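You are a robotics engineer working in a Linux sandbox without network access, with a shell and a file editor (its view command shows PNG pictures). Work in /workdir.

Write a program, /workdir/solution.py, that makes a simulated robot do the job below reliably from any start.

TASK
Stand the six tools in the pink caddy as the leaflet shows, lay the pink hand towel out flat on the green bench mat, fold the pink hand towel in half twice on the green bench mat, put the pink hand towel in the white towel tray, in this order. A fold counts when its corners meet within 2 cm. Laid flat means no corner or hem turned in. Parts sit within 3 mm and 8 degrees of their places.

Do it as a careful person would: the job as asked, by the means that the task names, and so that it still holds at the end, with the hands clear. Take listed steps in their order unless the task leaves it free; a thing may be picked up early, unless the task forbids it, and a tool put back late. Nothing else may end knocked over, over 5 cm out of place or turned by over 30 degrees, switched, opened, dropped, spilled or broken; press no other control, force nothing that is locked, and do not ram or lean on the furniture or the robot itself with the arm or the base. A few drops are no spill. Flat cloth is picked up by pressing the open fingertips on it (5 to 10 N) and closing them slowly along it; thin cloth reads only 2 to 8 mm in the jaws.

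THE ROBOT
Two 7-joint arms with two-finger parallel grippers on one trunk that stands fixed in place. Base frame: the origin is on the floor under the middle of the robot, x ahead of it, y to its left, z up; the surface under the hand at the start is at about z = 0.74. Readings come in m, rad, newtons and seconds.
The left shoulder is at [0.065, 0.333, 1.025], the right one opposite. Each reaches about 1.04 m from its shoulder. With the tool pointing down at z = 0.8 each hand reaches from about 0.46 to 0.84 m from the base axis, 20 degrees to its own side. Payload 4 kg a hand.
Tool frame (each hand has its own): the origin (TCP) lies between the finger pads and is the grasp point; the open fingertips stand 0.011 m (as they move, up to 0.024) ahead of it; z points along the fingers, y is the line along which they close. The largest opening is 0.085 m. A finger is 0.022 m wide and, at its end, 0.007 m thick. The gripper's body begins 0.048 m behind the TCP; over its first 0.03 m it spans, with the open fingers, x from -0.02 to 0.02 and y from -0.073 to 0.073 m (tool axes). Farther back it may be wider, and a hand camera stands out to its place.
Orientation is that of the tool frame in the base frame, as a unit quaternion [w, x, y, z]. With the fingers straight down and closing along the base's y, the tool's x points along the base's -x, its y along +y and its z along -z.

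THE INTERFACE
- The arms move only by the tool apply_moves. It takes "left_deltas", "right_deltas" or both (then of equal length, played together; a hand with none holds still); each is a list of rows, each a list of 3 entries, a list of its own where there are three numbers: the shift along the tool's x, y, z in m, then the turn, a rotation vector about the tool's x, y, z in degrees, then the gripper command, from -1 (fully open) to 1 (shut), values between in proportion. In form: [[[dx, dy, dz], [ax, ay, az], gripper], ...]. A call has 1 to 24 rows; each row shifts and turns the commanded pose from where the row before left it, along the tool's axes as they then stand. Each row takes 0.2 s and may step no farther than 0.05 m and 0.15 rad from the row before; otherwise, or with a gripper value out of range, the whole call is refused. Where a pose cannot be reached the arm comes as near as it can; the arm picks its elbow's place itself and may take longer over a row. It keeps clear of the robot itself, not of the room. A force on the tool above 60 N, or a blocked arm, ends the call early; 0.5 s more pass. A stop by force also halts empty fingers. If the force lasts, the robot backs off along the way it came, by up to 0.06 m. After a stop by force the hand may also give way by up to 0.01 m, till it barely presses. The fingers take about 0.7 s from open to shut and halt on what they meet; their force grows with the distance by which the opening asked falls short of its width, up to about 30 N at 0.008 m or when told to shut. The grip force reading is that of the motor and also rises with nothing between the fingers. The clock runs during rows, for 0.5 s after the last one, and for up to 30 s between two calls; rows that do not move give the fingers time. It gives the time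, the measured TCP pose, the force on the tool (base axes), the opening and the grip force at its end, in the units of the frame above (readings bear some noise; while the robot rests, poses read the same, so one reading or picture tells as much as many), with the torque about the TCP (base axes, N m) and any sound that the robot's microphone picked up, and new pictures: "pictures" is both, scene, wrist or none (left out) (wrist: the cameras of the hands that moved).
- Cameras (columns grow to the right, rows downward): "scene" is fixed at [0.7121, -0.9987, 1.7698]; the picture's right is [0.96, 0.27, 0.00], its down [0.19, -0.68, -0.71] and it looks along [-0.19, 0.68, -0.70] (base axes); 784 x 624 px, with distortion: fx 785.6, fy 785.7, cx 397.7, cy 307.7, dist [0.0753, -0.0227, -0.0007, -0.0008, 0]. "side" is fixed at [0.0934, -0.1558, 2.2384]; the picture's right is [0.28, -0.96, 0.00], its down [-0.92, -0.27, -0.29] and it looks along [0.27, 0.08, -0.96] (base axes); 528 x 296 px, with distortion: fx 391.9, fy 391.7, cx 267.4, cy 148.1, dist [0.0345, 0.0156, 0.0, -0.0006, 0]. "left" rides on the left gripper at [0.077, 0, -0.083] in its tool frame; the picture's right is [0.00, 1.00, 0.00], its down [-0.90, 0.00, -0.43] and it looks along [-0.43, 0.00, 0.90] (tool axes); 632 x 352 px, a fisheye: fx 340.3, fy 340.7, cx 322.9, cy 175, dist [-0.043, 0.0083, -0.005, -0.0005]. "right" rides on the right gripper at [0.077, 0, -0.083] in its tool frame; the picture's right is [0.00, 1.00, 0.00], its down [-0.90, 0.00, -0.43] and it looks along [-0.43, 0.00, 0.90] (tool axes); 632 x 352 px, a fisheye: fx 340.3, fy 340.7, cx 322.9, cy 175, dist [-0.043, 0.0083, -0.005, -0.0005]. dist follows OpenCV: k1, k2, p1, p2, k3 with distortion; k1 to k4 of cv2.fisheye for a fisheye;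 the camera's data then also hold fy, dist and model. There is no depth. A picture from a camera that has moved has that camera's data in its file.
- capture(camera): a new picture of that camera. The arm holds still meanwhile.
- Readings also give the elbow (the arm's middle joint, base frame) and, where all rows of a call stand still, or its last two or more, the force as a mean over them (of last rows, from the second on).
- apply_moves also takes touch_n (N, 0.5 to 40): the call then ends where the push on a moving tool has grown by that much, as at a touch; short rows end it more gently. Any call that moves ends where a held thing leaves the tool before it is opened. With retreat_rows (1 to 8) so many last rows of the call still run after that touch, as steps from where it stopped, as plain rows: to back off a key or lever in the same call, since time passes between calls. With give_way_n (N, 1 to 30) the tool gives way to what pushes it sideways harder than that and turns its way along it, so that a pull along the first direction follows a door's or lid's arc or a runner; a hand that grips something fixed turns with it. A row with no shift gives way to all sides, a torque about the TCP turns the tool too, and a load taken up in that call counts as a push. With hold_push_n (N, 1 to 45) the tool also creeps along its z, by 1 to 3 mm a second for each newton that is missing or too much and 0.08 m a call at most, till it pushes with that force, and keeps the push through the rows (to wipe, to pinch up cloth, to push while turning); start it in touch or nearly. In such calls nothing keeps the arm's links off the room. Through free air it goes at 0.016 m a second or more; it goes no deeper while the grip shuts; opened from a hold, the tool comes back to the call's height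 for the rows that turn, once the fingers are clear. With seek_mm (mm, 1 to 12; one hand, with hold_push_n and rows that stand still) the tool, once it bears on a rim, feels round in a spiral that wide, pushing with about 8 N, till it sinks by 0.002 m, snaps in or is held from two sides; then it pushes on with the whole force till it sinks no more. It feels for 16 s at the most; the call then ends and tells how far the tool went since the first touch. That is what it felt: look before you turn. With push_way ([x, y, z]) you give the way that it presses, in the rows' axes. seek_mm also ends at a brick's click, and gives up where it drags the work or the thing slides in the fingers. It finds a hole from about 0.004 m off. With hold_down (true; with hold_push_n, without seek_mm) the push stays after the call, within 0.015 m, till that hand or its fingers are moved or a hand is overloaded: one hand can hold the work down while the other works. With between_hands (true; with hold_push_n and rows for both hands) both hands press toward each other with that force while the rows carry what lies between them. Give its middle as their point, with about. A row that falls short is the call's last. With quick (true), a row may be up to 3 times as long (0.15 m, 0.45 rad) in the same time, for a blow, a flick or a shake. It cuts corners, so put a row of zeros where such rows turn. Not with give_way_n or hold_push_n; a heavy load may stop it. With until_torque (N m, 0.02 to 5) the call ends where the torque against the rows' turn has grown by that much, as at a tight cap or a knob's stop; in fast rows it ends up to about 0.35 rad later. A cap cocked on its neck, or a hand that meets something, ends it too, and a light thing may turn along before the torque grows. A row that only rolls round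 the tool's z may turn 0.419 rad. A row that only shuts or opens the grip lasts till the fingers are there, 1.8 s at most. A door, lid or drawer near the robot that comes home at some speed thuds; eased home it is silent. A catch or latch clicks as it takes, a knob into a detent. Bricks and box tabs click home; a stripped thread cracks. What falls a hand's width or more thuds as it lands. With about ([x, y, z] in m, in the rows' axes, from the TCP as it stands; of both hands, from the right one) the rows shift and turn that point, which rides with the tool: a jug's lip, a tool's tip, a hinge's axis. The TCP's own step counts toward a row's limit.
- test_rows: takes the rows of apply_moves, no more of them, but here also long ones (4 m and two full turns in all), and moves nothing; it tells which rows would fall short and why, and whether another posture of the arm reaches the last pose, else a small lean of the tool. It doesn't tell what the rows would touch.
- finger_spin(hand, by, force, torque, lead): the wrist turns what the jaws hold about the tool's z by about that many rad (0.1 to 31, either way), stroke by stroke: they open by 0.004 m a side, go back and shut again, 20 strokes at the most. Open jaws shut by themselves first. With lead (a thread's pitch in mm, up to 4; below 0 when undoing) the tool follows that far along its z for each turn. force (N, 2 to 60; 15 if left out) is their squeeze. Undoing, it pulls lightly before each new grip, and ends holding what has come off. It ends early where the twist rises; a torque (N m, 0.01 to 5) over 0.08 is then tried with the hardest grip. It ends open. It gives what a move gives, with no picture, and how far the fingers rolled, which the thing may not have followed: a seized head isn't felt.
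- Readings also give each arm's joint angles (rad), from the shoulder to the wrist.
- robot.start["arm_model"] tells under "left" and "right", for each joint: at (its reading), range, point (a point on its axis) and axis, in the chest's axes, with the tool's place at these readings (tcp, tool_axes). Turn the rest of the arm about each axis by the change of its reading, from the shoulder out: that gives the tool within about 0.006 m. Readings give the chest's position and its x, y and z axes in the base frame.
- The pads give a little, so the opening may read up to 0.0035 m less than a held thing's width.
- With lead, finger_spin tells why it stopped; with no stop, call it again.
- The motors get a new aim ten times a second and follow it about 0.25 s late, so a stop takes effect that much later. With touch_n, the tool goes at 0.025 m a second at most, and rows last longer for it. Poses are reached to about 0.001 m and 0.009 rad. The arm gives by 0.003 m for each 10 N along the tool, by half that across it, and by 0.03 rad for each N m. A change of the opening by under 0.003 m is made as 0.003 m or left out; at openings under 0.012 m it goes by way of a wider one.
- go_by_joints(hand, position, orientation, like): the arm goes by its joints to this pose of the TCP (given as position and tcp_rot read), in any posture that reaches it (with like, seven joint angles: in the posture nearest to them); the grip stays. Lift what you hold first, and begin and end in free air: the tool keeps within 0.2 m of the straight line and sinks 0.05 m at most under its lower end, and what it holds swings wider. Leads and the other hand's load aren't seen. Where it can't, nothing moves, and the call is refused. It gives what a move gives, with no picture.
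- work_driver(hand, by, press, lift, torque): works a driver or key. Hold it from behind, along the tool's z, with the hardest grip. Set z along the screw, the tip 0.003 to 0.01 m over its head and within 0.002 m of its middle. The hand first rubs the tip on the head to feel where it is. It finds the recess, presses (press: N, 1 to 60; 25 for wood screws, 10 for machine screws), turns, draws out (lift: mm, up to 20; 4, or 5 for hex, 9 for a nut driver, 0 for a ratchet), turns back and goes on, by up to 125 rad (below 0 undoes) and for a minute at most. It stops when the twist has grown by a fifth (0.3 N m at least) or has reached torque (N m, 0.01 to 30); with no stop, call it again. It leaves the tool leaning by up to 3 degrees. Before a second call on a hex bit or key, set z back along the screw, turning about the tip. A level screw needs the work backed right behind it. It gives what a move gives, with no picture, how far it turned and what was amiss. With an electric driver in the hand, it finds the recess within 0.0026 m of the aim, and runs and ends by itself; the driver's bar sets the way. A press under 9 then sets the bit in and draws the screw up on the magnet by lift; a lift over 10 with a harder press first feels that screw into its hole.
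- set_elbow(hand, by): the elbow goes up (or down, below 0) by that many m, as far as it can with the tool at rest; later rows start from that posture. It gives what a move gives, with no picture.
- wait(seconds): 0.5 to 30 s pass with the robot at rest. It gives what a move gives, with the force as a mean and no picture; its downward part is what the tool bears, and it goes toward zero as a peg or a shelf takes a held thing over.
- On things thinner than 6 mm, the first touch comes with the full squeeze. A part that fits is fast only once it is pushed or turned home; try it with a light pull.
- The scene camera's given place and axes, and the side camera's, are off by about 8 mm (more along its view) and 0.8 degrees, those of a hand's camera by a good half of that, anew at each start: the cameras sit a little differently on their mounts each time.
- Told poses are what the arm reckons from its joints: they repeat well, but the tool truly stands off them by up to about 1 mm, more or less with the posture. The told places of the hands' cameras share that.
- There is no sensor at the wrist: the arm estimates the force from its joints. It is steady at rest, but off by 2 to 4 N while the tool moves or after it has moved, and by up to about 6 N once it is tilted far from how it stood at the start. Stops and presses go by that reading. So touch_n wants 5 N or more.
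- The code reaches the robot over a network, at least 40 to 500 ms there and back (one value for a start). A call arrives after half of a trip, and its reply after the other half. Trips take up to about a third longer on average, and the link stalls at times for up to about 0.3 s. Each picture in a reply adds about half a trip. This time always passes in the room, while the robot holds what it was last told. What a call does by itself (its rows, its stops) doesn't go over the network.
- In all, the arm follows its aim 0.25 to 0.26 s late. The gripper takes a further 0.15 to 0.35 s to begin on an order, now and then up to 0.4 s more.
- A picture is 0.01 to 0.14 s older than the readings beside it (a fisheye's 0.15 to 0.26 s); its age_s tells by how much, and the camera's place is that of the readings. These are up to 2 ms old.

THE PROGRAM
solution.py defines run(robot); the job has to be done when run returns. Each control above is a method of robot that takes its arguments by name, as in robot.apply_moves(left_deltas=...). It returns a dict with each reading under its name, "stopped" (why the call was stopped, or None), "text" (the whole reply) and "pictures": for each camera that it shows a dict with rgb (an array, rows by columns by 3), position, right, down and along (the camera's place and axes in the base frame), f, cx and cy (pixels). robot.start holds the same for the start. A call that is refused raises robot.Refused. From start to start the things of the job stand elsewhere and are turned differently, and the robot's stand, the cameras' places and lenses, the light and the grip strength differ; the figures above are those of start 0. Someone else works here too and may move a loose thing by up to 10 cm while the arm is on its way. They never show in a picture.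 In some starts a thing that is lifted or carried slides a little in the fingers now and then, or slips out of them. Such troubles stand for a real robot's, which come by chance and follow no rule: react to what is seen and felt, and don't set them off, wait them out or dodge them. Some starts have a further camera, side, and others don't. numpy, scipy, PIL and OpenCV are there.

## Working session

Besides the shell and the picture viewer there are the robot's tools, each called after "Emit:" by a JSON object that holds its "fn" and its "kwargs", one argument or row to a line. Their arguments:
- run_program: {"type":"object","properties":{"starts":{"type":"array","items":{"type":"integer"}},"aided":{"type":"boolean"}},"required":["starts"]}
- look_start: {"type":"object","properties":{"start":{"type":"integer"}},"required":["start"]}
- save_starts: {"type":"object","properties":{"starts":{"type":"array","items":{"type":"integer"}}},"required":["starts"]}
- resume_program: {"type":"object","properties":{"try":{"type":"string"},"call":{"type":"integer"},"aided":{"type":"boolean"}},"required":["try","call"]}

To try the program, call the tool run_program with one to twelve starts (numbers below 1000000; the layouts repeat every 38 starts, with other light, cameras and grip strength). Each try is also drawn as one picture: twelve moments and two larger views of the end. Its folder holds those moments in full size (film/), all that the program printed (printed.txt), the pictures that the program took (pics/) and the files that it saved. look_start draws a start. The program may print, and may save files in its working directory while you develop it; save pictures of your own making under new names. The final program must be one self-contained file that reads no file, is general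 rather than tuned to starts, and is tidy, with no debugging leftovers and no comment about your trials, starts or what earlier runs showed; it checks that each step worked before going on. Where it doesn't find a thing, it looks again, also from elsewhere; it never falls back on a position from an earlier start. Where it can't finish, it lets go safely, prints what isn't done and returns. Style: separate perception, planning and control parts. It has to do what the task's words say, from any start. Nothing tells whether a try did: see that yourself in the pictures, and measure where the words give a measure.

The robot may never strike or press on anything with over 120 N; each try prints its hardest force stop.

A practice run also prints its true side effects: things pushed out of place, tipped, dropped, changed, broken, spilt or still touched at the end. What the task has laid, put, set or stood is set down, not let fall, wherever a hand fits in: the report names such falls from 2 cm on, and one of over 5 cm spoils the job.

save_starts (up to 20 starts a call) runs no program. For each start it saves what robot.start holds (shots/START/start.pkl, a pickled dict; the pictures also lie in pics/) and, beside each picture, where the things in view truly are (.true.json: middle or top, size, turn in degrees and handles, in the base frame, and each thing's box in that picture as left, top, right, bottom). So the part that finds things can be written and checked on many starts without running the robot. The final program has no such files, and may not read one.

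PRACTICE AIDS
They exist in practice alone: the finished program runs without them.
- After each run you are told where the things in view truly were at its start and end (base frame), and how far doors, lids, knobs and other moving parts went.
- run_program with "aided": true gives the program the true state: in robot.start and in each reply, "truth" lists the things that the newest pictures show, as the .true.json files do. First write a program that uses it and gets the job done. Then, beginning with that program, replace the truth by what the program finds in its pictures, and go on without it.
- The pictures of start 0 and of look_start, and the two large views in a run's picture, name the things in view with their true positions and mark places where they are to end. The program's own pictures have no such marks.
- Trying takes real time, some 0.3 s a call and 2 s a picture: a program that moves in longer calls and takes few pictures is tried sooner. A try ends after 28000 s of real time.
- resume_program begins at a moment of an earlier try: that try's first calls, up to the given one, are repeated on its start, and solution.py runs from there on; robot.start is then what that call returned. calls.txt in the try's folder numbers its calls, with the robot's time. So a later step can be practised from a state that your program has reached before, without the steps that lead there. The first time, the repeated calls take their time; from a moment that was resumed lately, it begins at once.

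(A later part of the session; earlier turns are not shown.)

View /workdir/view/v.png

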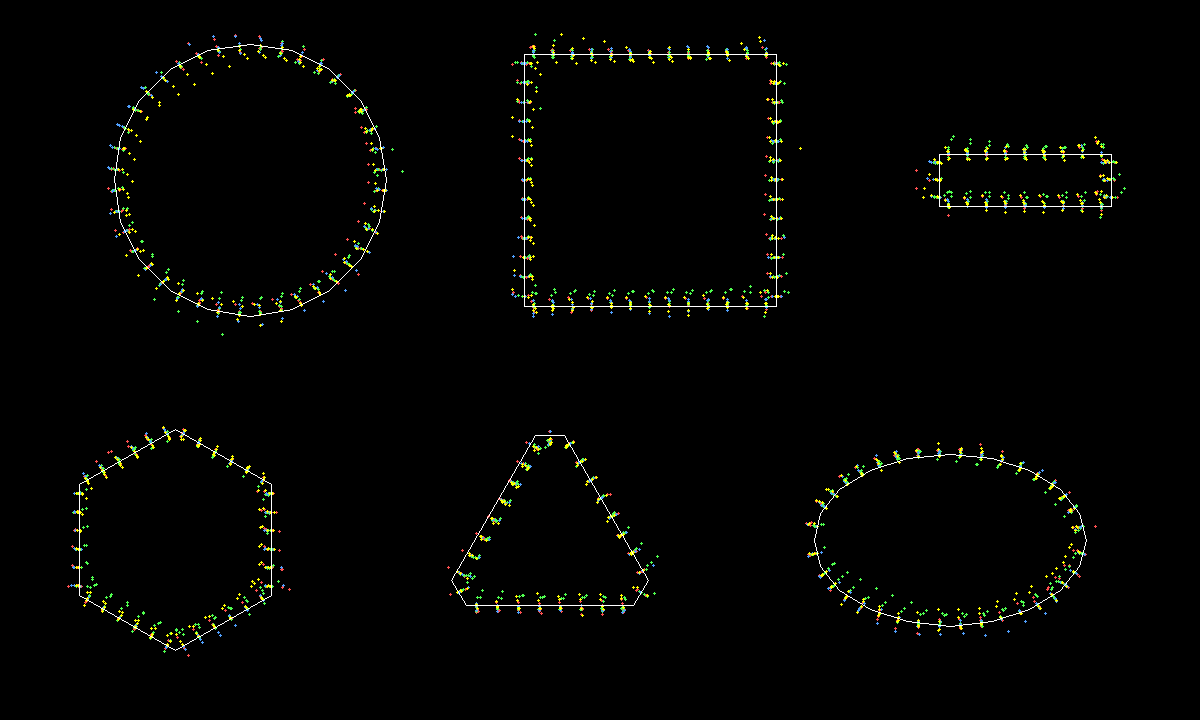

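```bash
cd /workdir; ls; ls src dev runs; cat src/a_core.py src/b_model.py
```

```text
dev
pics
runs
shots
solution.py
src
start0
view
dev:
cal005.pkl
fitcad.py
lib.py
mont.py
parts.txt
show.py
t_kin.py
tab.py
x1.py
x2.py
x3.py
x_base.py
x_cam.py
x_ctl.py
x_kin.py

runs:
003_start1
004_start1
005_start0
005_start1
005_start5
005_start7

src:
a_core.py
b_model.py
b_model0.py
c_cam.py
c_fit.py
d_kin.py
"""Fills the manicure caddy, then spreads the hand towel, folds it twice and puts it in the tray.

The file has four parts: models of the things, perception (pictures to poses), planning (poses to
grasps and arm postures) and control (moves, and the checked steps of the job).
"""
import itertools
import math
from dataclasses import dataclass, field

import cv2
import numpy as np
from scipy import ndimage
from scipy.optimize import least_squares
from scipy.spatial.transform import Rotation

# ======================================================================================
# Geometry
# ======================================================================================

HANDS = ("left", "right")
UP = np.array([0.0, 0.0, 1.0])
TOOL_DOWN = np.diag([-1.0, 1.0, -1.0])


def rot(axis, degrees):
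    """Rotation matrix about 'x', 'y', 'z' or a vector."""
    if isinstance(axis, str):
        axis = np.eye(3)["xyz".index(axis)]
    return Rotation.from_rotvec(unit(axis) * math.radians(degrees)).as_matrix()


def unit(v):
    v = np.asarray(v, float)
    return v / (np.linalg.norm(v, axis=-1, keepdims=True) + 1e-12)


def at_height(xy, z):
    xy = np.asarray(xy, float)[..., :2]
    return np.concatenate([xy, np.full(xy.shape[:-1] + (1,), z)], axis=-1)


def heading(v):
    return math.degrees(math.atan2(v[1], v[0]))


def direction(degrees):
    return np.array([math.cos(math.radians(degrees)), math.sin(math.radians(degrees))])


def wrap(degrees, period=360.0):
    return (degrees + period / 2) % period - period / 2


def hand_axes(yaw, pitch=0.0):
    """Fingers down, turned by yaw; a pitch above 0 points them toward the camera's side."""
    return rot("z", yaw) @ TOOL_DOWN @ rot("y", pitch)


class Pose:
    """A rigid placement: position p and axes R."""

    def __init__(self, p, R=None):
        self.p = np.array(p, float)
        self.R = np.eye(3) if R is None else np.array(R, float)

    def __matmul__(self, other):
        return Pose(self.p + self.R @ other.p, self.R @ other.R)

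    def inverse(self):
        return Pose(-self.R.T @ self.p, self.R.T)

    def to_world(self, points):
        return np.asarray(points, float) @ self.R.T + self.p

    def to_local(self, points):
        return (np.asarray(points, float) - self.p) @ self.R

    def shifted(self, by):
        return Pose(self.p + by, self.R)

    def raised(self, by):
        return self.shifted(UP * by)

    def nudged(self, twist):
        """Shifted by twist[:3] and turned by twist[3:], both along its own axes."""
        return self @ Pose(twist[:3], Rotation.from_rotvec(twist[3:]).as_matrix())

    def turn_to(self, other):
        return Rotation.from_matrix(self.R.T @ other.R).as_rotvec()

    def toward(self, other, share):
        turn = Rotation.from_rotvec(self.turn_to(other) * share).as_matrix()
        return Pose(self.p + (other.p - self.p) * share, self.R @ turn)

    @property
    def yaw(self):
        return heading(self.R[:, 0])


def upright(xy, z, yaw):
    return Pose(at_height(xy, z), rot("z", yaw))


class Setback(Exception):
    """A step did not work out."""


# ======================================================================================
# Models: the sizes and colours of the robot and of the things
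# ======================================================================================

UPPER_ARM, FOREARM, TCP_TO_WRIST = 0.4208, 0.3144, 0.3095
FULL_OPENING = 0.085
BENCH_Z = 0.74

# Hue (degrees), saturation and lightness ranges, in logarithms of colour ratios against grey.
COLOURS = {
    "mat": ((185, 222), (0.17, 0.75), (-1.6, 0.4)),
    "towel": ((9, 38), (0.27, 1.8), (-2.6, 0.6)),
    "caddy": ((-22, 7), (0.12, 0.45), (-0.9, 0.7)),
    "wood": ((-74, -48), (0.15, 0.62), (-1.0, 0.6)),
    "amber": ((-85, -58), (0.62, 4.0), (-1.6, 0.6)),
    "purple": ((44, 76), (0.3, 3.5), (-2.6, 0.6)),
    "teal": ((165, 222), (0.17, 2.0), (-2.0, 0.4)),
    "glass": ((150, 225), (0.05, 0.2), (-0.8, 0.7)),
    "black": ((-180, 180), (-1.0, 0.9), (-5.0, -1.05)),
    "bristle": ((-40, 12), (0.06, 0.6), (-1.2, 0.6)),
    "orange": ((-66, -42), (0.62, 4.0), (-1.6, 0.6)),
    "green": ((222, 262), (0.4, 3.5), (-2.4, 0.3)),
    "white": ((-180, 180), (-1.0, 0.12), (-0.6, 0.9)),
}


def ellipse(a, b, count=20):
    t = np.arange(count) * 2 * math.pi / count
    return np.c_[a * np.cos(t), b * np.sin(t)]


def rounded_box(length, width, radius, count=4):
    corners = []
    for k, signs in enumerate([(1, 1), (-1, 1), (-1, -1), (1, -1)]):
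        centre = np.array(signs) * [length / 2 - radius, width / 2 - radius]
        corners += [centre + radius * direction(90 * k + t) for t in np.linspace(0, 90, count)]
    return np.array(corners)


def box(length, width):
    return np.array([(1, 1), (-1, 1), (-1, -1), (1, -1)]) * [length / 2, width / 2]


def hexagon(across_flats):
    return np.array([across_flats / math.sqrt(3) * direction(30 + 60 * k) for k in range(6)])


def triangle(to_side, to_tip):
    """An even triangle with cut tips; one tip points along +y."""
    half = (2 * to_side - to_tip) / math.sqrt(3)
    return np.array([to_tip * direction(t) + side * half * direction(t + 90)
                     for t in (90, 210, 330) for side in (-1, 1)])


class Solid:
    """A convex piece of one colour: a section raised from z0 to z1, scaled by taper at the top."""

    def __init__(self, colour, section, z0, z1, taper=1.0):
        self.colour, self.section, self.z0, self.z1 = colour, section, z0, z1
        low, high = at_height(section, z0), at_height(section * taper, z1)
        n = len(section)
        side = unit(np.cross(np.roll(low, -1, axis=0) - low, high - low))
        self.normals = np.vstack([side, -UP, UP])
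        self.offsets = np.r_[(side * low).sum(axis=1), -z0, z1]
        self.centre = np.r_[low, high].mean(axis=0)
        self.corners = np.r_[low, high]
        index = np.arange(n)
        self.starts = np.r_[low, high, low]
        self.ends = np.r_[np.roll(low, -1, axis=0), np.roll(high, -1, axis=0), high]
        self.faces = np.c_[np.r_[index, index, index], np.r_[[n] * n, [n + 1] * n, np.roll(index, 1)]]

    def outline(self, eye, spacing):
        """Points and directions along the edges that bound the piece as seen from the eye."""
        facing = self.normals @ eye > self.offsets
        edges = facing[self.faces[:, 0]] != facing[self.faces[:, 1]]
        return points_along(self.starts[edges], self.ends[edges], spacing)

    def hides(self, eye, points, swell=0.0):
        """Which of the points have the piece between them and the eye."""
        start = self.normals @ eye - self.offsets - swell
        rate = (points - eye) @ self.normals.T
        with np.errstate(divide="ignore", invalid="ignore"):
            t = -start / rate
        enter = np.where(rate < 0, t, -np.inf).max(axis=-1)
        leave = np.where(rate >= 0, t, np.inf).min(axis=-1)
        return (enter < leave) & (enter < 1) & (leave > 0)


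def points_along(starts, ends, spacing):
    counts = np.maximum(1, np.round(np.linalg.norm(ends - starts, axis=1) / spacing)).astype(int)
    edge = np.repeat(np.arange(len(counts)), counts)
    share = (np.arange(len(edge)) - np.repeat(np.cumsum(counts) - counts, counts) + 0.5) / counts[edge]
    return starts[edge] + share[:, None] * (ends - starts)[edge], unit(ends - starts)[edge]


@dataclass(eq=False)
class Shape:
    """A thing in its own frame: the origin under its middle, z up."""
    name: str
    solids: list
    holes: list = field(default_factory=list)
    spacing: float = 0.002

    @property
    def height(self):
        return max(solid.z1 for solid in self.solids)
```

```bash
cd /workdir; cat src/c_cam.py src/c_fit.py src/d_kin.py
```

```text
# ======================================================================================
# Perception
# ======================================================================================


def grey_of(rgb, cast=None):
    """The logarithm of the colour that grey things have in a picture."""
    pixels = np.log(cv2.blur(rgb, (5, 5))[::4, ::4].reshape(-1, 3) + 6.0)
    pixels = pixels[pixels.mean(axis=1) > 4.2]
    grey = np.zeros(3) if cast is None else cast
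    for width in (0.25, 0.1, 0.05) if cast is None else (0.06,):
        plain = pixels[np.ptp(pixels - grey, axis=1) < width]
        if len(plain) < 300:
            return grey - grey.mean() + 5.1
        grey = np.median(plain - plain.mean(axis=1, keepdims=True), axis=0) if cast is None else cast
    return grey - grey.mean() + np.median(plain.mean(axis=1))


class View:
    """One picture with its camera model."""

    def __init__(self, picture, mount_error=None, cast=None):
        self.rgb = np.ascontiguousarray(picture["rgb"], np.uint8)
        self.image = cv2.GaussianBlur(self.rgb.astype(np.float32), (0, 0), 0.7)
        self.grey = grey_of(self.rgb, cast)
        self.usable = np.ones(self.rgb.shape[:2], np.float32)
        self.matches = {}
        u, _, v = np.linalg.svd(np.array([picture["right"], picture["down"], picture["along"]], float).T)
        self.told = Pose(picture["position"], u @ v)
        self.pose = self.told if mount_error is None else self.told.nudged(mount_error)
        self.focal = np.array([picture["f"], picture.get("fy", picture["f"])], float)
        self.centre = np.array([picture["cx"], picture["cy"]], float)
        self.dist = np.array(picture.get("dist", np.zeros(5)), float)
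        self.fisheye = picture.get("model") == "fisheye"

    def tones(self, colours):
        """Redness, blueness and lightness against grey."""
        logs = np.log(colours + 6.0) - self.grey
        return np.stack([logs[..., 0] - logs[..., 1], logs[..., 2] - logs[..., 1], logs.mean(axis=-1)], axis=-1)

    def match(self, colour):
        if colour not in self.matches:
            self.matches[colour] = colour_match(self.tones(self.image), colour) * self.usable
        return self.matches[colour]

    def project(self, points, pose=None):
        X, k = (pose or self.pose).to_local(points), self.dist
        if self.fisheye:
            r = np.hypot(X[..., 0], X[..., 1]) + 1e-12
            t = np.minimum(np.arctan2(r, X[..., 2]), 1.5)
            t2 = t * t
            xy = X[..., :2] * (t * (1 + t2 * (k[0] + t2 * (k[1] + t2 * (k[2] + t2 * k[3])))) / r)[..., None]
        else:
            x, y = np.moveaxis(np.clip(X[..., :2] / np.maximum(X[..., 2:], 1e-3), -1.5, 1.5), -1, 0)
            r2 = x * x + y * y
            gain = 1 + r2 * (k[0] + r2 * (k[1] + r2 * k[4]))
            xy = np.stack([x * gain + 2 * k[2] * x * y + k[3] * (r2 + 2 * x * x),
                           y * gain + 2 * k[3] * x * y + k[2] * (r2 + 2 * y * y)], axis=-1)
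        return xy * self.focal + self.centre

    def rays(self, pixels):
        pixels = np.asarray(pixels, float)
        K = np.array([[self.focal[0], 0, self.centre[0]], [0, self.focal[1], self.centre[1]], [0, 0, 1]])
        undistort = cv2.fisheye.undistortPoints if self.fisheye else cv2.undistortPoints
        xy = undistort(pixels.reshape(-1, 1, 2), K, self.dist).reshape(pixels.shape)
        return unit(at_height(xy, 1.0) @ self.pose.R.T)

    def on_plane(self, pixels, z):
        rays = self.rays(pixels)
        return self.pose.p + rays * ((z - self.pose.p[2]) / np.minimum(rays[..., 2], -1e-3))[..., None]


def ramp(value, low, high, soft):
    return np.clip((value - low) / soft + 0.5, 0, 1) * np.clip((high - value) / soft + 0.5, 0, 1)


def colour_match(tones, colour):
    """How well (0 to 1) the tones, as View.tones gives them, fit a named colour."""
    hues, saturations, lightnesses = COLOURS[colour]
    red, blue, light = np.moveaxis(tones, -1, 0)
    saturation = np.hypot(red, blue)
    match = ramp(light, *lightnesses, 0.2)
    match = match * ramp(np.log(saturation + 0.02), *np.log(np.maximum(np.add(saturations, 0.02), 1e-3)), 0.25)
    if hues[1] - hues[0] < 360:
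        off = wrap(np.degrees(np.arctan2(blue, red)) - sum(hues) / 2)
        match = match * ramp(off, (hues[0] - hues[1]) / 2, (hues[1] - hues[0]) / 2, 5.0)
    return match.astype(np.float32)


def sample(image, pixels, outside=0.0):
    """Bilinear lookup at any array of pixel positions."""
    flat = np.asarray(pixels, np.float32).reshape(-1, 2)
    rows = -(-len(flat) // 1024)
    grid = np.resize(flat, (max(rows, 1), 1024, 2))
    values = cv2.remap(image, grid, None, cv2.INTER_LINEAR, borderValue=(outside,) * 4)
    return values.reshape((-1,) + image.shape[2:])[:len(flat)].reshape(np.shape(pixels)[:-1] + image.shape[2:])


@dataclass
class Sighting:
    """One thing in one view: where it is thought to be, and what may stand before it."""
    view: "View"
    shape: Shape
    pose: Pose
    others: list = field(default_factory=list)
    camera: Pose = None


def expected_edges(sighting):
    """The visible edges of a thing: points, directions, colours, and a point on each one's inner side."""
    shape, camera = sighting.shape, sighting.camera or sighting.view.pose
    eye = sighting.pose.to_local(camera.p)
    groups = []
    for solid in shape.solids:
        points, along = solid.outline(eye, shape.spacing)
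        shown = np.ones(len(points), bool)
        for other in shape.solids:
            if other is not solid:
                shown &= ~other.hides(eye, points, -0.0004)
        groups.append((points[shown], along[shown], solid.colour, solid.centre, False))
    for rim in shape.holes:
        points, along = points_along(rim, np.roll(rim, -1, axis=0), 0.002)
        groups.append((points, along, shape.solids[0].colour, rim.mean(axis=0), True))
    edges = []
    for points, along, colour, middle, is_hole in groups:
        shown = np.ones(len(points), bool)
        for other_shape, other_pose in sighting.others:
            local = other_pose.to_local(sighting.pose.to_world(points))
            for solid in other_shape.solids:
                shown &= ~solid.hides(other_pose.to_local(camera.p), local, 0.001 if is_hole else -0.0005)
        if shown.any():
            edges.append((points[shown], along[shown], colour, middle, is_hole))
    return edges


def measure_edges(sighting, reach):
    """Seeks each expected edge point across its edge, up to reach pixels away.

    Gives the points in the thing's frame, their normals in the picture, how far along these
    each was found, and how clearly (0 to 1).
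    """
    view, pose = sighting.view, sighting.pose
    steps = np.arange(-reach - 2.5, reach + 2.51, 0.5)
    found = [(np.zeros((0, 3)), np.zeros((0, 2)), np.zeros(0), np.zeros(0))]
    for points, along, colour, middle, is_hole in expected_edges(sighting):
        pixels = view.project(pose.to_world(points), sighting.camera)
        tangent = unit(view.project(pose.to_world(points + 1e-4 * along), sighting.camera) - pixels)
        normal = tangent[:, ::-1] * [1, -1]
        inward = view.project(pose.to_world(points + 0.01 * (middle - points)), sighting.camera) - pixels
        normal *= np.where(((normal * inward).sum(axis=1) > 0) == is_hole, 1, -1)[:, None]
        keep = np.min([sample(view.usable, pixels + t * normal) for t in (-3, 3)], axis=0) > 0.99
        if not keep.any():
            continue
        points, pixels, tangent, normal = points[keep], pixels[keep], tangent[keep], normal[keep]
        line = pixels[:, None] + steps[:, None] * normal[:, None]
        profile = np.mean([sample(view.image, line + t * tangent[:, None]) for t in (-1, 0, 1)], axis=0)
        change = profile[:, 6:-4] - profile[:, 4:-6]
        level = profile[:, :-10].mean(axis=-1) + profile[:, 10:].mean(axis=-1) + 30
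        match = colour_match(view.tones(profile), colour)
        if is_hole:
            slope, gate = np.maximum(-change.mean(axis=-1), 0), match[:, :-10]
        else:
            slope, gate = np.linalg.norm(change, axis=-1), match[:, :-10] * (1 - match[:, 10:])
        peak = slope >= ndimage.maximum_filter1d(slope, 3, axis=1, mode="constant", cval=np.inf)
        clarity = np.minimum(slope / level / 0.02, 4.0) * gate * peak
        best = np.argmax(clarity * np.exp(-0.5 * (steps[5:-5] / reach) ** 2), axis=1).clip(1, slope.shape[1] - 2)
        rows = np.arange(len(best))
        before, top, after = (slope[rows, best + k] for k in (-1, 0, 1))
        offset = steps[5:-5][best] + 0.25 * np.clip((after - before) / (2 * top - before - after + 1e-6), -1, 1)
        found.append((points, normal, (pixels * normal).sum(axis=1) + offset, np.minimum(clarity[rows, best], 1.0)))
    return [np.concatenate(column) for column in zip(*found)]


@dataclass
class Fit:
    values: np.ndarray
    spread: np.ndarray
    share: float
    count: int


def fit_edges(sightings_for, leeway, reaches=(8, 5, 3, 2)):
    """Finds the unknowns (zero give or take leeway) that lay the expected edges on the seen ones."""
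    leeway = np.array(leeway, float)
    x = np.zeros(len(leeway))
    for reach in reaches:
        measured = [measure_edges(sighting, reach) for sighting in sightings_for(x * leeway)]
        clarity = np.concatenate([m[3] for m in measured])

        def misfit(x):
            return np.concatenate([(s.view.project(s.pose.to_world(points), s.camera) * normal).sum(axis=1) - place
                                   for s, (points, normal, place, _) in zip(sightings_for(x * leeway), measured)])

        error = misfit(x)
        J = np.array([(misfit(x + 1e-3 * e) - error) / 1e-3 for e in np.eye(len(x))]).T
        step = np.zeros(len(x))
        for scale in np.geomspace(reach, max(0.5, reach / 5), 6):
            weight = clarity / (1 + ((error + J @ step) / scale) ** 2) ** 2
            normal_matrix = J.T @ (J * weight[:, None]) + np.eye(len(x))
            step = -np.linalg.solve(normal_matrix, J.T @ (weight * error) + x)
        x = x + step
    good = (np.abs(error + J @ step) < 1.2) & (clarity > 0.3)
    spread = np.sqrt(np.diag(np.linalg.inv(normal_matrix))) * leeway
    return Fit(x * leeway, spread, float(good.mean()) if len(good) else 0.0, int(good.sum()))


def slid(pose, values):
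    """The pose after a shift (x, y) and a turn in the bench's plane."""
    return Pose(pose.p + [values[0], values[1], 0], rot("z", math.degrees(values[2])) @ pose.R)


class ArmModel:
    """Kinematics of one arm, from the model that the robot tells at the start."""

    def __init__(self, start, hand):
        model, chest = start["arm_model"][hand], np.array(start["chest position"])
        self.home = np.array(model["at"])
        self.limits = np.array(model["range"])
        self.points = np.array(model["point"]) + chest
        self.axes = unit(model["axis"])
        self.cross = [np.cross(np.eye(3), axis) for axis in self.axes]
        u, _, v = np.linalg.svd(np.array(model["tool_axes"]).T)
        self.tool = Pose(np.array(model["tcp"]) + chest, u @ v)
        self.shoulder = self.points[1]
        self.mirror = -np.sign(self.axes[0][2])

    def forward(self, q):
        """The tool's pose, and each joint's place and axis."""
        R, t = np.eye(3), np.zeros(3)
        points, axes = np.zeros((7, 3)), np.zeros((7, 3))
        for i, (angle, K) in enumerate(zip(q - self.home, self.cross)):
            points[i], axes[i] = R @ self.points[i] + t, R @ self.axes[i]
            R = R + R @ (math.sin(angle) * K + (1 - math.cos(angle)) * K @ K)
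            t = points[i] - R @ self.points[i]
        return Pose(t, R) @ self.tool, points, axes

    def refine(self, pose, q, locked=()):
        """Joint angles near q that reach the pose, or None."""
        q = np.array(q, float)
        for _ in range(25):
            now, points, axes = self.forward(q)
            error = np.r_[pose.p - now.p, 0.3 * now.R @ now.turn_to(pose)]
            if np.linalg.norm(error) < 5e-4:
                return q
            J = np.vstack([np.cross(axes, now.p - points).T, 0.3 * axes.T])
            J[:, list(locked)] = 0
            step = J.T @ np.linalg.solve(J @ J.T + 1e-4 * np.eye(6), error)
            q += step * min(1.0, 0.6 / (np.abs(step).max() + 1e-9))
        return None

    def posture(self, pose, swing=0.0):
        """The elbow-up posture for a pose (swing above 0 moves the elbow inward), or None."""
        wrist = pose.p - TCP_TO_WRIST * pose.R[:, 2] - self.shoulder
        span = np.linalg.norm(wrist)
        if not 0.26 < span < UPPER_ARM + FOREARM - 0.004:
            return None
        bend = math.acos((span ** 2 - UPPER_ARM ** 2 - FOREARM ** 2) / (2 * UPPER_ARM * FOREARM))
        lean = math.acos(wrist[2] / span) - math.asin(FOREARM * math.sin(bend) / span)
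        q = np.array([-self.mirror * math.atan2(wrist[1], wrist[0]), lean, swing, bend, 0.0,
                      max(0.4, math.pi - lean - bend), 0.0])
        now, _, axes = self.forward(q)
        x_now, x_goal = now.R[:, 0], pose.R[:, 0]
        q[6] = math.atan2(np.cross(x_now, x_goal) @ axes[6], x_now @ x_goal)
        q = self.refine(pose, q, locked=[2])
        if q is None:
            return None
        q[[4, 6]] = wrap(q[[4, 6]], 2 * math.pi)
        return q if self.joint_margin(q) > 0.03 else None

    def joint_margin(self, q):
        return float(np.minimum(q - self.limits[:, 0], self.limits[:, 1] - q).min())

    def follow(self, q, poses):
        """The postures that the arm takes along straight moves through the poses, or None."""
        postures, now = [], self.forward(q)[0]
        for goal in poses:
            count = steps_between(now, goal, 0.06, 0.3)
            for i in range(count):
                q = self.refine(now.toward(goal, (i + 1) / count), q)
                if q is None or self.joint_margin(q) < 0.03:
                    return None
                postures.append(q)
            now = goal
        return postures


def steps_between(a, b, shift, turn):
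    return max(1, math.ceil(np.linalg.norm(b.p - a.p) / shift), math.ceil(np.linalg.norm(a.turn_to(b)) / turn))
```

```bash
cd /workdir; cat dev/lib.py dev/x_ctl.py dev/x3.py dev/fitcad.py dev/show.py
```

```text
import json,glob,pickle,sys,os,time
sys.path.insert(0,'/workdir/dev')
for _f in open('/workdir/dev/parts.txt').read().split(): exec(compile(open(f'/workdir/src/{_f}.py').read(),_f,'exec'))
from mont import mont,load
from tab import truth
np.set_printoptions(precision=4,suppress=True,linewidth=200)
def rundir(run): return glob.glob(f'/workdir/runs/{run}')[0]
def readpic(f):
    d=json.load(open(f[:-4]+'.json')); d['rgb']=cv2.imread(f)[...,::-1].copy(); d['file']=f; return d
def pic(run,name): return readpic(f'{rundir(run)}/pics/{name}.png')
def pics(run,cam): return [readpic(f) for f in sorted(glob.glob(f'{rundir(run)}/pics/*_{cam}.png'))]
def ortho(v,o,ax,ay,w,h,res):
    g=np.array(o)+np.arange(w)[None,:,None]*res*np.array(ax)+np.arange(h)[:,None,None]*res*np.array(ay)
    uv=v.project(g).astype(np.float32); return cv2.remap(v.rgb,uv[...,0],uv[...,1],cv2.INTER_LINEAR)
def save(ims,cols=1,name='v'):
    if not isinstance(ims,list): ims=[ims]
    cv2.imwrite(f'/workdir/view/{name}.png',mont([i[...,::-1] for i in ims],cols))
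import time
def gcmd(w): return float(np.clip(1-2*w/0.085,-1,1))
class Ctl:
    def __init__(s,robot):
        s.r=robot; s.last=robot.start; s.arm={h:ArmModel(robot.start,h) for h in HANDS}
        s.w={h:(s.last[h+'_gripper_width'] if s.last[h+'_gripper_width']>0.012 else 0.0) for h in HANDS}
        s.T={}; s.note(robot.start)
    def note(s,r):
        t=r.get('truth')
        if t: s.T.update({x['name']:x for x in t})
    def pose(s,h):
        q=s.last[h+'_tcp_rot']; return Pose(s.last[h+'_position'],Rotation.from_quat([q[1],q[2],q[3],q[0]]).as_matrix())
    def q(s,h): return np.array(s.last[h+'_joint angles'])
    def call(s,name,W,tag,**kw):
        t=time.time(); t0=s.last['time']; L=getattr(s.r,name)(**kw); s.last=L; s.note(L)
        print(f"[{tag}] t={L['time']:.1f} dsim={L['time']-t0:.1f} real={time.time()-t:.1f}",*[f"| {h[0]} p={L[h+'_position']} F={L[h+'_contact_force']} w={L[h+'_gripper_width']} gf={L[h+'_finger_force']}" for h in W],flush=True)
        extra=[l for l in L['text'].split('\n') if not l.startswith(('left_','right_','time','chest','left joints','right joints','stops so','hardest'))]
        if extra: print('      TEXT',[e[:150] for e in extra])
        return L
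    def go(s,paths,w=None,step=0.045,n=1,still=0,tag='',pictures=None,**kw):
        # paths: hand -> list of poses
        cur={h:s.pose(h) for h in paths}; rows={h:[] for h in paths}
        for k in range(len(next(iter(paths.values())))):
            c=max([n]+[steps_between(cur[h],paths[h][k],step,0.145) for h in paths])
            for h in paths:
                a=cur[h]
                for i in range(c):
                    b=cur[h].toward(paths[h][k],(i+1)/c)
                    rows[h].append([a.to_local(b.p).tolist(),np.degrees(a.turn_to(b)).tolist(),0]); a=b
                cur[h]=a
        for h in paths:
            w1=s.w[h] if w is None else (w[h] if isinstance(w,dict) else w); N=len(rows[h])
            for i,r in enumerate(rows[h]): r[2]=gcmd(s.w[h]+(w1-s.w[h])*(i+1)/N)
            s.w[h]=w1; rows[h]+=[[[0,0,0],[0,0,0],gcmd(w1)]]*still
        N+=still
        for i in range(0,N,24):
            a={h+'_deltas':r[i:i+24] for h,r in rows.items()}
            if pictures and i+24>=N: a['pictures']=pictures
            s.call('apply_moves',paths,tag,**a,**kw)
            if s.last['stopped']: break
        return s.last
    def jgo(s,h,pose,swing=0.0,tag='j'):
        q=s.arm[h].posture(pose,swing)
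        if q is None: print('NO POSTURE',h,pose.p,pose.yaw); return False
        x=Rotation.from_matrix(pose.R).as_quat()
        try: s.call('go_by_joints',[h],tag,hand=h,position=pose.p.tolist(),orientation=[float(x[3]),*map(float,x[:3])],like=q.tolist())
        except s.r.Refused as e: print('REFUSED',e); return False
        print('      dq',np.round(s.q(h)-q,3)); return True
    def look(s,cam):
        r=s.r.capture(camera=cam); s.note(r); return r['pictures'][cam]
    def towel(s):
        t=s.T['pink hand towel']; print('   TOWEL',t['own_corners'],t['top_z'],t['lies_open'],{k:v for k,v in t.items() if k not in('own_corners','top_z','lies_open','name','box','corners')}); return np.array(t['own_corners'])
    def reach(s,h,p,yaws,pitches=(0,10,-10,20,-20,30,-30,40,-40),margin=0.15):
        for pi in pitches:
            for y in yaws:
                P=Pose(p,hand_axes(y,pi)); q=s.arm[h].posture(P)
                if q is not None and s.arm[h].joint_margin(q)>margin and q[3]>0.4: return P
        print('UNREACHABLE',h,p,yaws); return Pose(p,hand_axes(yaws[0],0))
def tipz(w): return 0.024-0.013*(w/0.085)**2.4
def lowest(P,w):
    return -(tipz(w)*P.R[2,2])+0.011*abs(P.R[2,0])
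def pinch(c,G,w,mode,layers=1):
    c.go({h:[Pose(at_height(P.p,0.743+0.003*layers+lowest(P,w)+0.012),P.R)] for h,P in G.items()},w=w,tag='down',still=1,pictures='wrist')
    if mode=='hold':
        c.go({h:[Pose(at_height(P.p,0.74+0.003*layers+lowest(P,w)),P.R)] for h,P in G.items()},step=0.005,tag='near')
        c.go({h:[c.pose(h)] for h in G},w=0.0,n=8,hold_push_n=7,tag='close',pictures='wrist')
    else:
        c.go({h:[Pose(at_height(P.p,0.74+0.003*layers+lowest(P,w)-0.003),P.R)] for h,P in G.items()},step=0.005,still=1,tag='press')
        c.go({h:[c.pose(h).raised(lowest(P,0)-lowest(P,w))] for h,P in G.items()},w=0.0,n=8,still=2,tag='close',pictures='wrist')
def outline(pic,mat):
    v=View(pic); g=np.mgrid[-0.24:0.24:0.002,-0.26:0.26:0.002]; P=at_height(np.moveaxis(g,0,-1)+mat[:2],0.746)
    uv=v.project(P).astype(np.float32); im=cv2.remap(v.rgb,uv[...,0],uv[...,1],cv2.INTER_LINEAR).astype(float)+1
    m=(im[...,0]/im[...,1]>1.5)&(im[...,2]>im[...,1]*1.05)&(im[...,0]>40)
    m=ndimage.binary_opening(m,iterations=1); l,n=ndimage.label(m); m=l==1+np.argmax(np.bincount(l.ravel())[1:])
    return P[m]
def run(robot):
    c=Ctl(robot); T=c.T; mat=np.array(T['green bench mat']['top'])
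    mode='hold' if robot.start['left_position'][0]>0.43 else 'pos'
    cad=T['manicure caddy']; bd=T['left manicure caddy parts board']; cp=np.array(cad['centre']); bp=np.array(bd['centre'])
    c.jgo('right',c.reach('right',mat+[0.04,0,0.30],[180],[0,10,20,30,40])); c.look('right')
    for yaw,z in((90,0.93),(180,0.91),(15,0.92)):
        p=at_height(cp[:2]-direction(yaw)*0.02,z); c.jgo('left',c.reach('left',p,[yaw])); c.look('left')
    for yaw,z,dy in((90,0.95,-0.05),(180,0.97,0),(15,0.95,0.0)):
        p=at_height(bp[:2]-direction(yaw)*0.02+[0,dy],z); c.jgo('left',c.reach('left',p,[yaw])); c.look('left')
    c.jgo('right',Pose(mat+[-0.08,0,0.32],hand_axes(180,10)))
    pts=outline(c.look('right'),mat); cen=pts.mean(0)
    G={}
    for h,sg in(('left',1),('right',-1)):
        k=pts[np.argmax(pts@[1,sg*0.8,0])]; p=k+unit(cen-k)*0.035; print(h,'corner',k)
        G[h]=c.reach(h,at_height(p,0.77),[180],[0,10,20,30])
    c.jgo('right',G['right'].shifted([-0.05,-0.03,0.12])); c.jgo('left',G['left'].shifted([-0.05,0.03,0.14]))
    c.go({h:[G[h].raised(0.06)] for h in G},w=0.03)
    pinch(c,G,0.03,mode); c.towel()
    d=np.linalg.norm(c.pose('left').p-c.pose('right').p); R=hand_axes(180,20); sg={'left':1,'right':-1}
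    at=lambda x,z,d,R=R:{h:[Pose(mat+[x,sg[h]*d/2,z],R)] for h in HANDS}
    c.go({h:[c.pose(h).shifted([-0.03,0,0.08])] for h in HANDS},step=0.02,tag='lift')
    c.go(at(-0.10,0.35,d),step=0.03,tag='lift',still=3,pictures='both'); c.towel()
    c.go(at(-0.10,0.35,0.31),touch_n=5,tag='stretch',pictures='both'); c.towel()
    d=np.linalg.norm(c.pose('left').p-c.pose('right').p)-0.01
    pa=at(-0.16,0.31,d); pb=at(0.13,0.035,d,hand_axes(180,25))
    c.go({h:pa[h]+pb[h] for h in HANDS},step=0.025,tag='lay',still=1,pictures='both'); c.towel()
    c.go({h:[c.pose(h)] for h in HANDS},w=0.04,n=3,still=1,tag='open')
    c.go({h:[c.pose(h).shifted([-0.02,0,0.1]),c.pose(h).shifted([-0.15,sg[h]*0.03,0.25])] for h in HANDS},tag='away',still=1,pictures='both'); c.towel(); c.look('side')
exec(open('/workdir/dev/lib.py').read())
def caddy(g):
    xs=np.array([-.095,-.055,-.0175,.0175,.055,.095])+g[:6]; z=0.039+g[6]; c=g[7:]
    secs=[ellipse(.0136+c[0],.0136+c[0]),box(.0252+c[1],.0252+c[1]),box(.0172+c[2],.0052+c[3]),hexagon(.0192+c[4]),triangle(.0065+c[5],.0105+c[6])+[0,c[9]],ellipse(.0136+c[7],.0086+c[8])]
    return Shape('caddy',[Solid('caddy',rounded_box(.24,.07,.011),0,0.04)],[at_height(s+[x,0],z) for s,x in zip(secs,xs)],0.005)
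def overlay(s,sc=2,im=None):
    if im is None: im=cv2.resize(s.view.rgb,None,fx=sc,fy=sc,interpolation=cv2.INTER_CUBIC)
    for pts,al,col,mid,h in expected_edges(s):
        for u in s.view.project(s.pose.to_world(pts),s.camera): cv2.circle(im,(int((u[0]+.5)*sc),int((u[1]+.5)*sc)),0,(0,255,255),-1)
    return im
if __name__=='__main__':
  out={}
  for s in (0,1,5,7):
    T=truth(s); c=T['manicure caddy']; P=upright(c['centre'],0.74,c['yaw'])
    PP=pics(f'005_start{s}','left')[:7]
    if s==1: PP+=[pic('003_start1','007_left')]
    V=[View(p) for p in PP]; sh=caddy(np.zeros(17))
    f=fit_edges(lambda x:[Sighting(v,sh,slid(P,x[6:]),camera=v.told.nudged(x[:6])) for v in V],[.005]*3+[.01]*3+[.003,.003,.02],(14,10,7,5,3,2,2))
    print(s,f.values*1000,f.spread*1000,f.share,f.count)
    out[s]=f.values; P2=slid(P,f.values[6:])
    R=[]
    for v in V:
        v.pose=v.told.nudged(f.values[:6]); g=fit_edges(lambda x:[Sighting(v,sh,slid(P2,x))],[.003,.003,.02],(3,2,2)); print('    view',g.values*1000,round(g.share,2),g.count)
        pts,n,pl,cl=measure_edges(Sighting(v,sh,P2),2)
        ok=(cl>0.5)&(np.abs(pts[:,1])<0.02)&(np.abs(pts[:,0])<0.112)
        u=v.project(P2.to_world(pts[ok])); u=u+n[ok]*(pl[ok]-(u*n[ok]).sum(1))[:,None]
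        if g.count>150 and v.pose.p[2]<1.03 and ok.any(): R.append(P2.to_local(v.on_plane(u,0.779)))
    out[s,'pts']=np.vstack(R)
  pickle.dump(out,open('/workdir/dev/cal005.pkl','wb'))
  im=np.zeros((500,2400,3),np.uint8)
  for k,s in enumerate((0,1,5,7)):
    for p in out[s,'pts']: cv2.circle(im,(int(1200+p[0]*1e4),int(250-p[1]*1e4)),1,[(255,80,80),(80,255,80),(80,160,255),(255,255,0)][k],-1)
  for h in sh.holes: cv2.polylines(im,[np.c_[1200+h[:,0]*1e4,250-h[:,1]*1e4].astype(np.int32)],True,(255,255,255))
  save([im[70:430,:1200],im[70:430,1200:]])
import sys,cv2,numpy as np,glob
sys.path.insert(0,'/workdir/dev')
from mont import mont
# usage: show.py run scale cols names...
run=glob.glob(f'/workdir/runs/{sys.argv[1]}*')[0]; sc=float(sys.argv[2]); cols=int(sys.argv[3]); ims=[]
for n in sys.argv[4:]:
    for f in sorted(glob.glob(f'{run}/pics/{n}.png')+glob.glob(f'{run}/{n}.png')):
        im=cv2.imread(f); im=cv2.resize(im,None,fx=sc,fy=sc,interpolation=cv2.INTER_CUBIC if sc>1 else cv2.INTER_AREA)
        cv2.putText(im,f.split('/')[-1][:-4],(5,18),0,.6,(0,255,255),1); ims.append(im)
M=mont(ims,cols); cv2.imwrite('/workdir/view/v.png',M); print(M.shape,len(ims))
```

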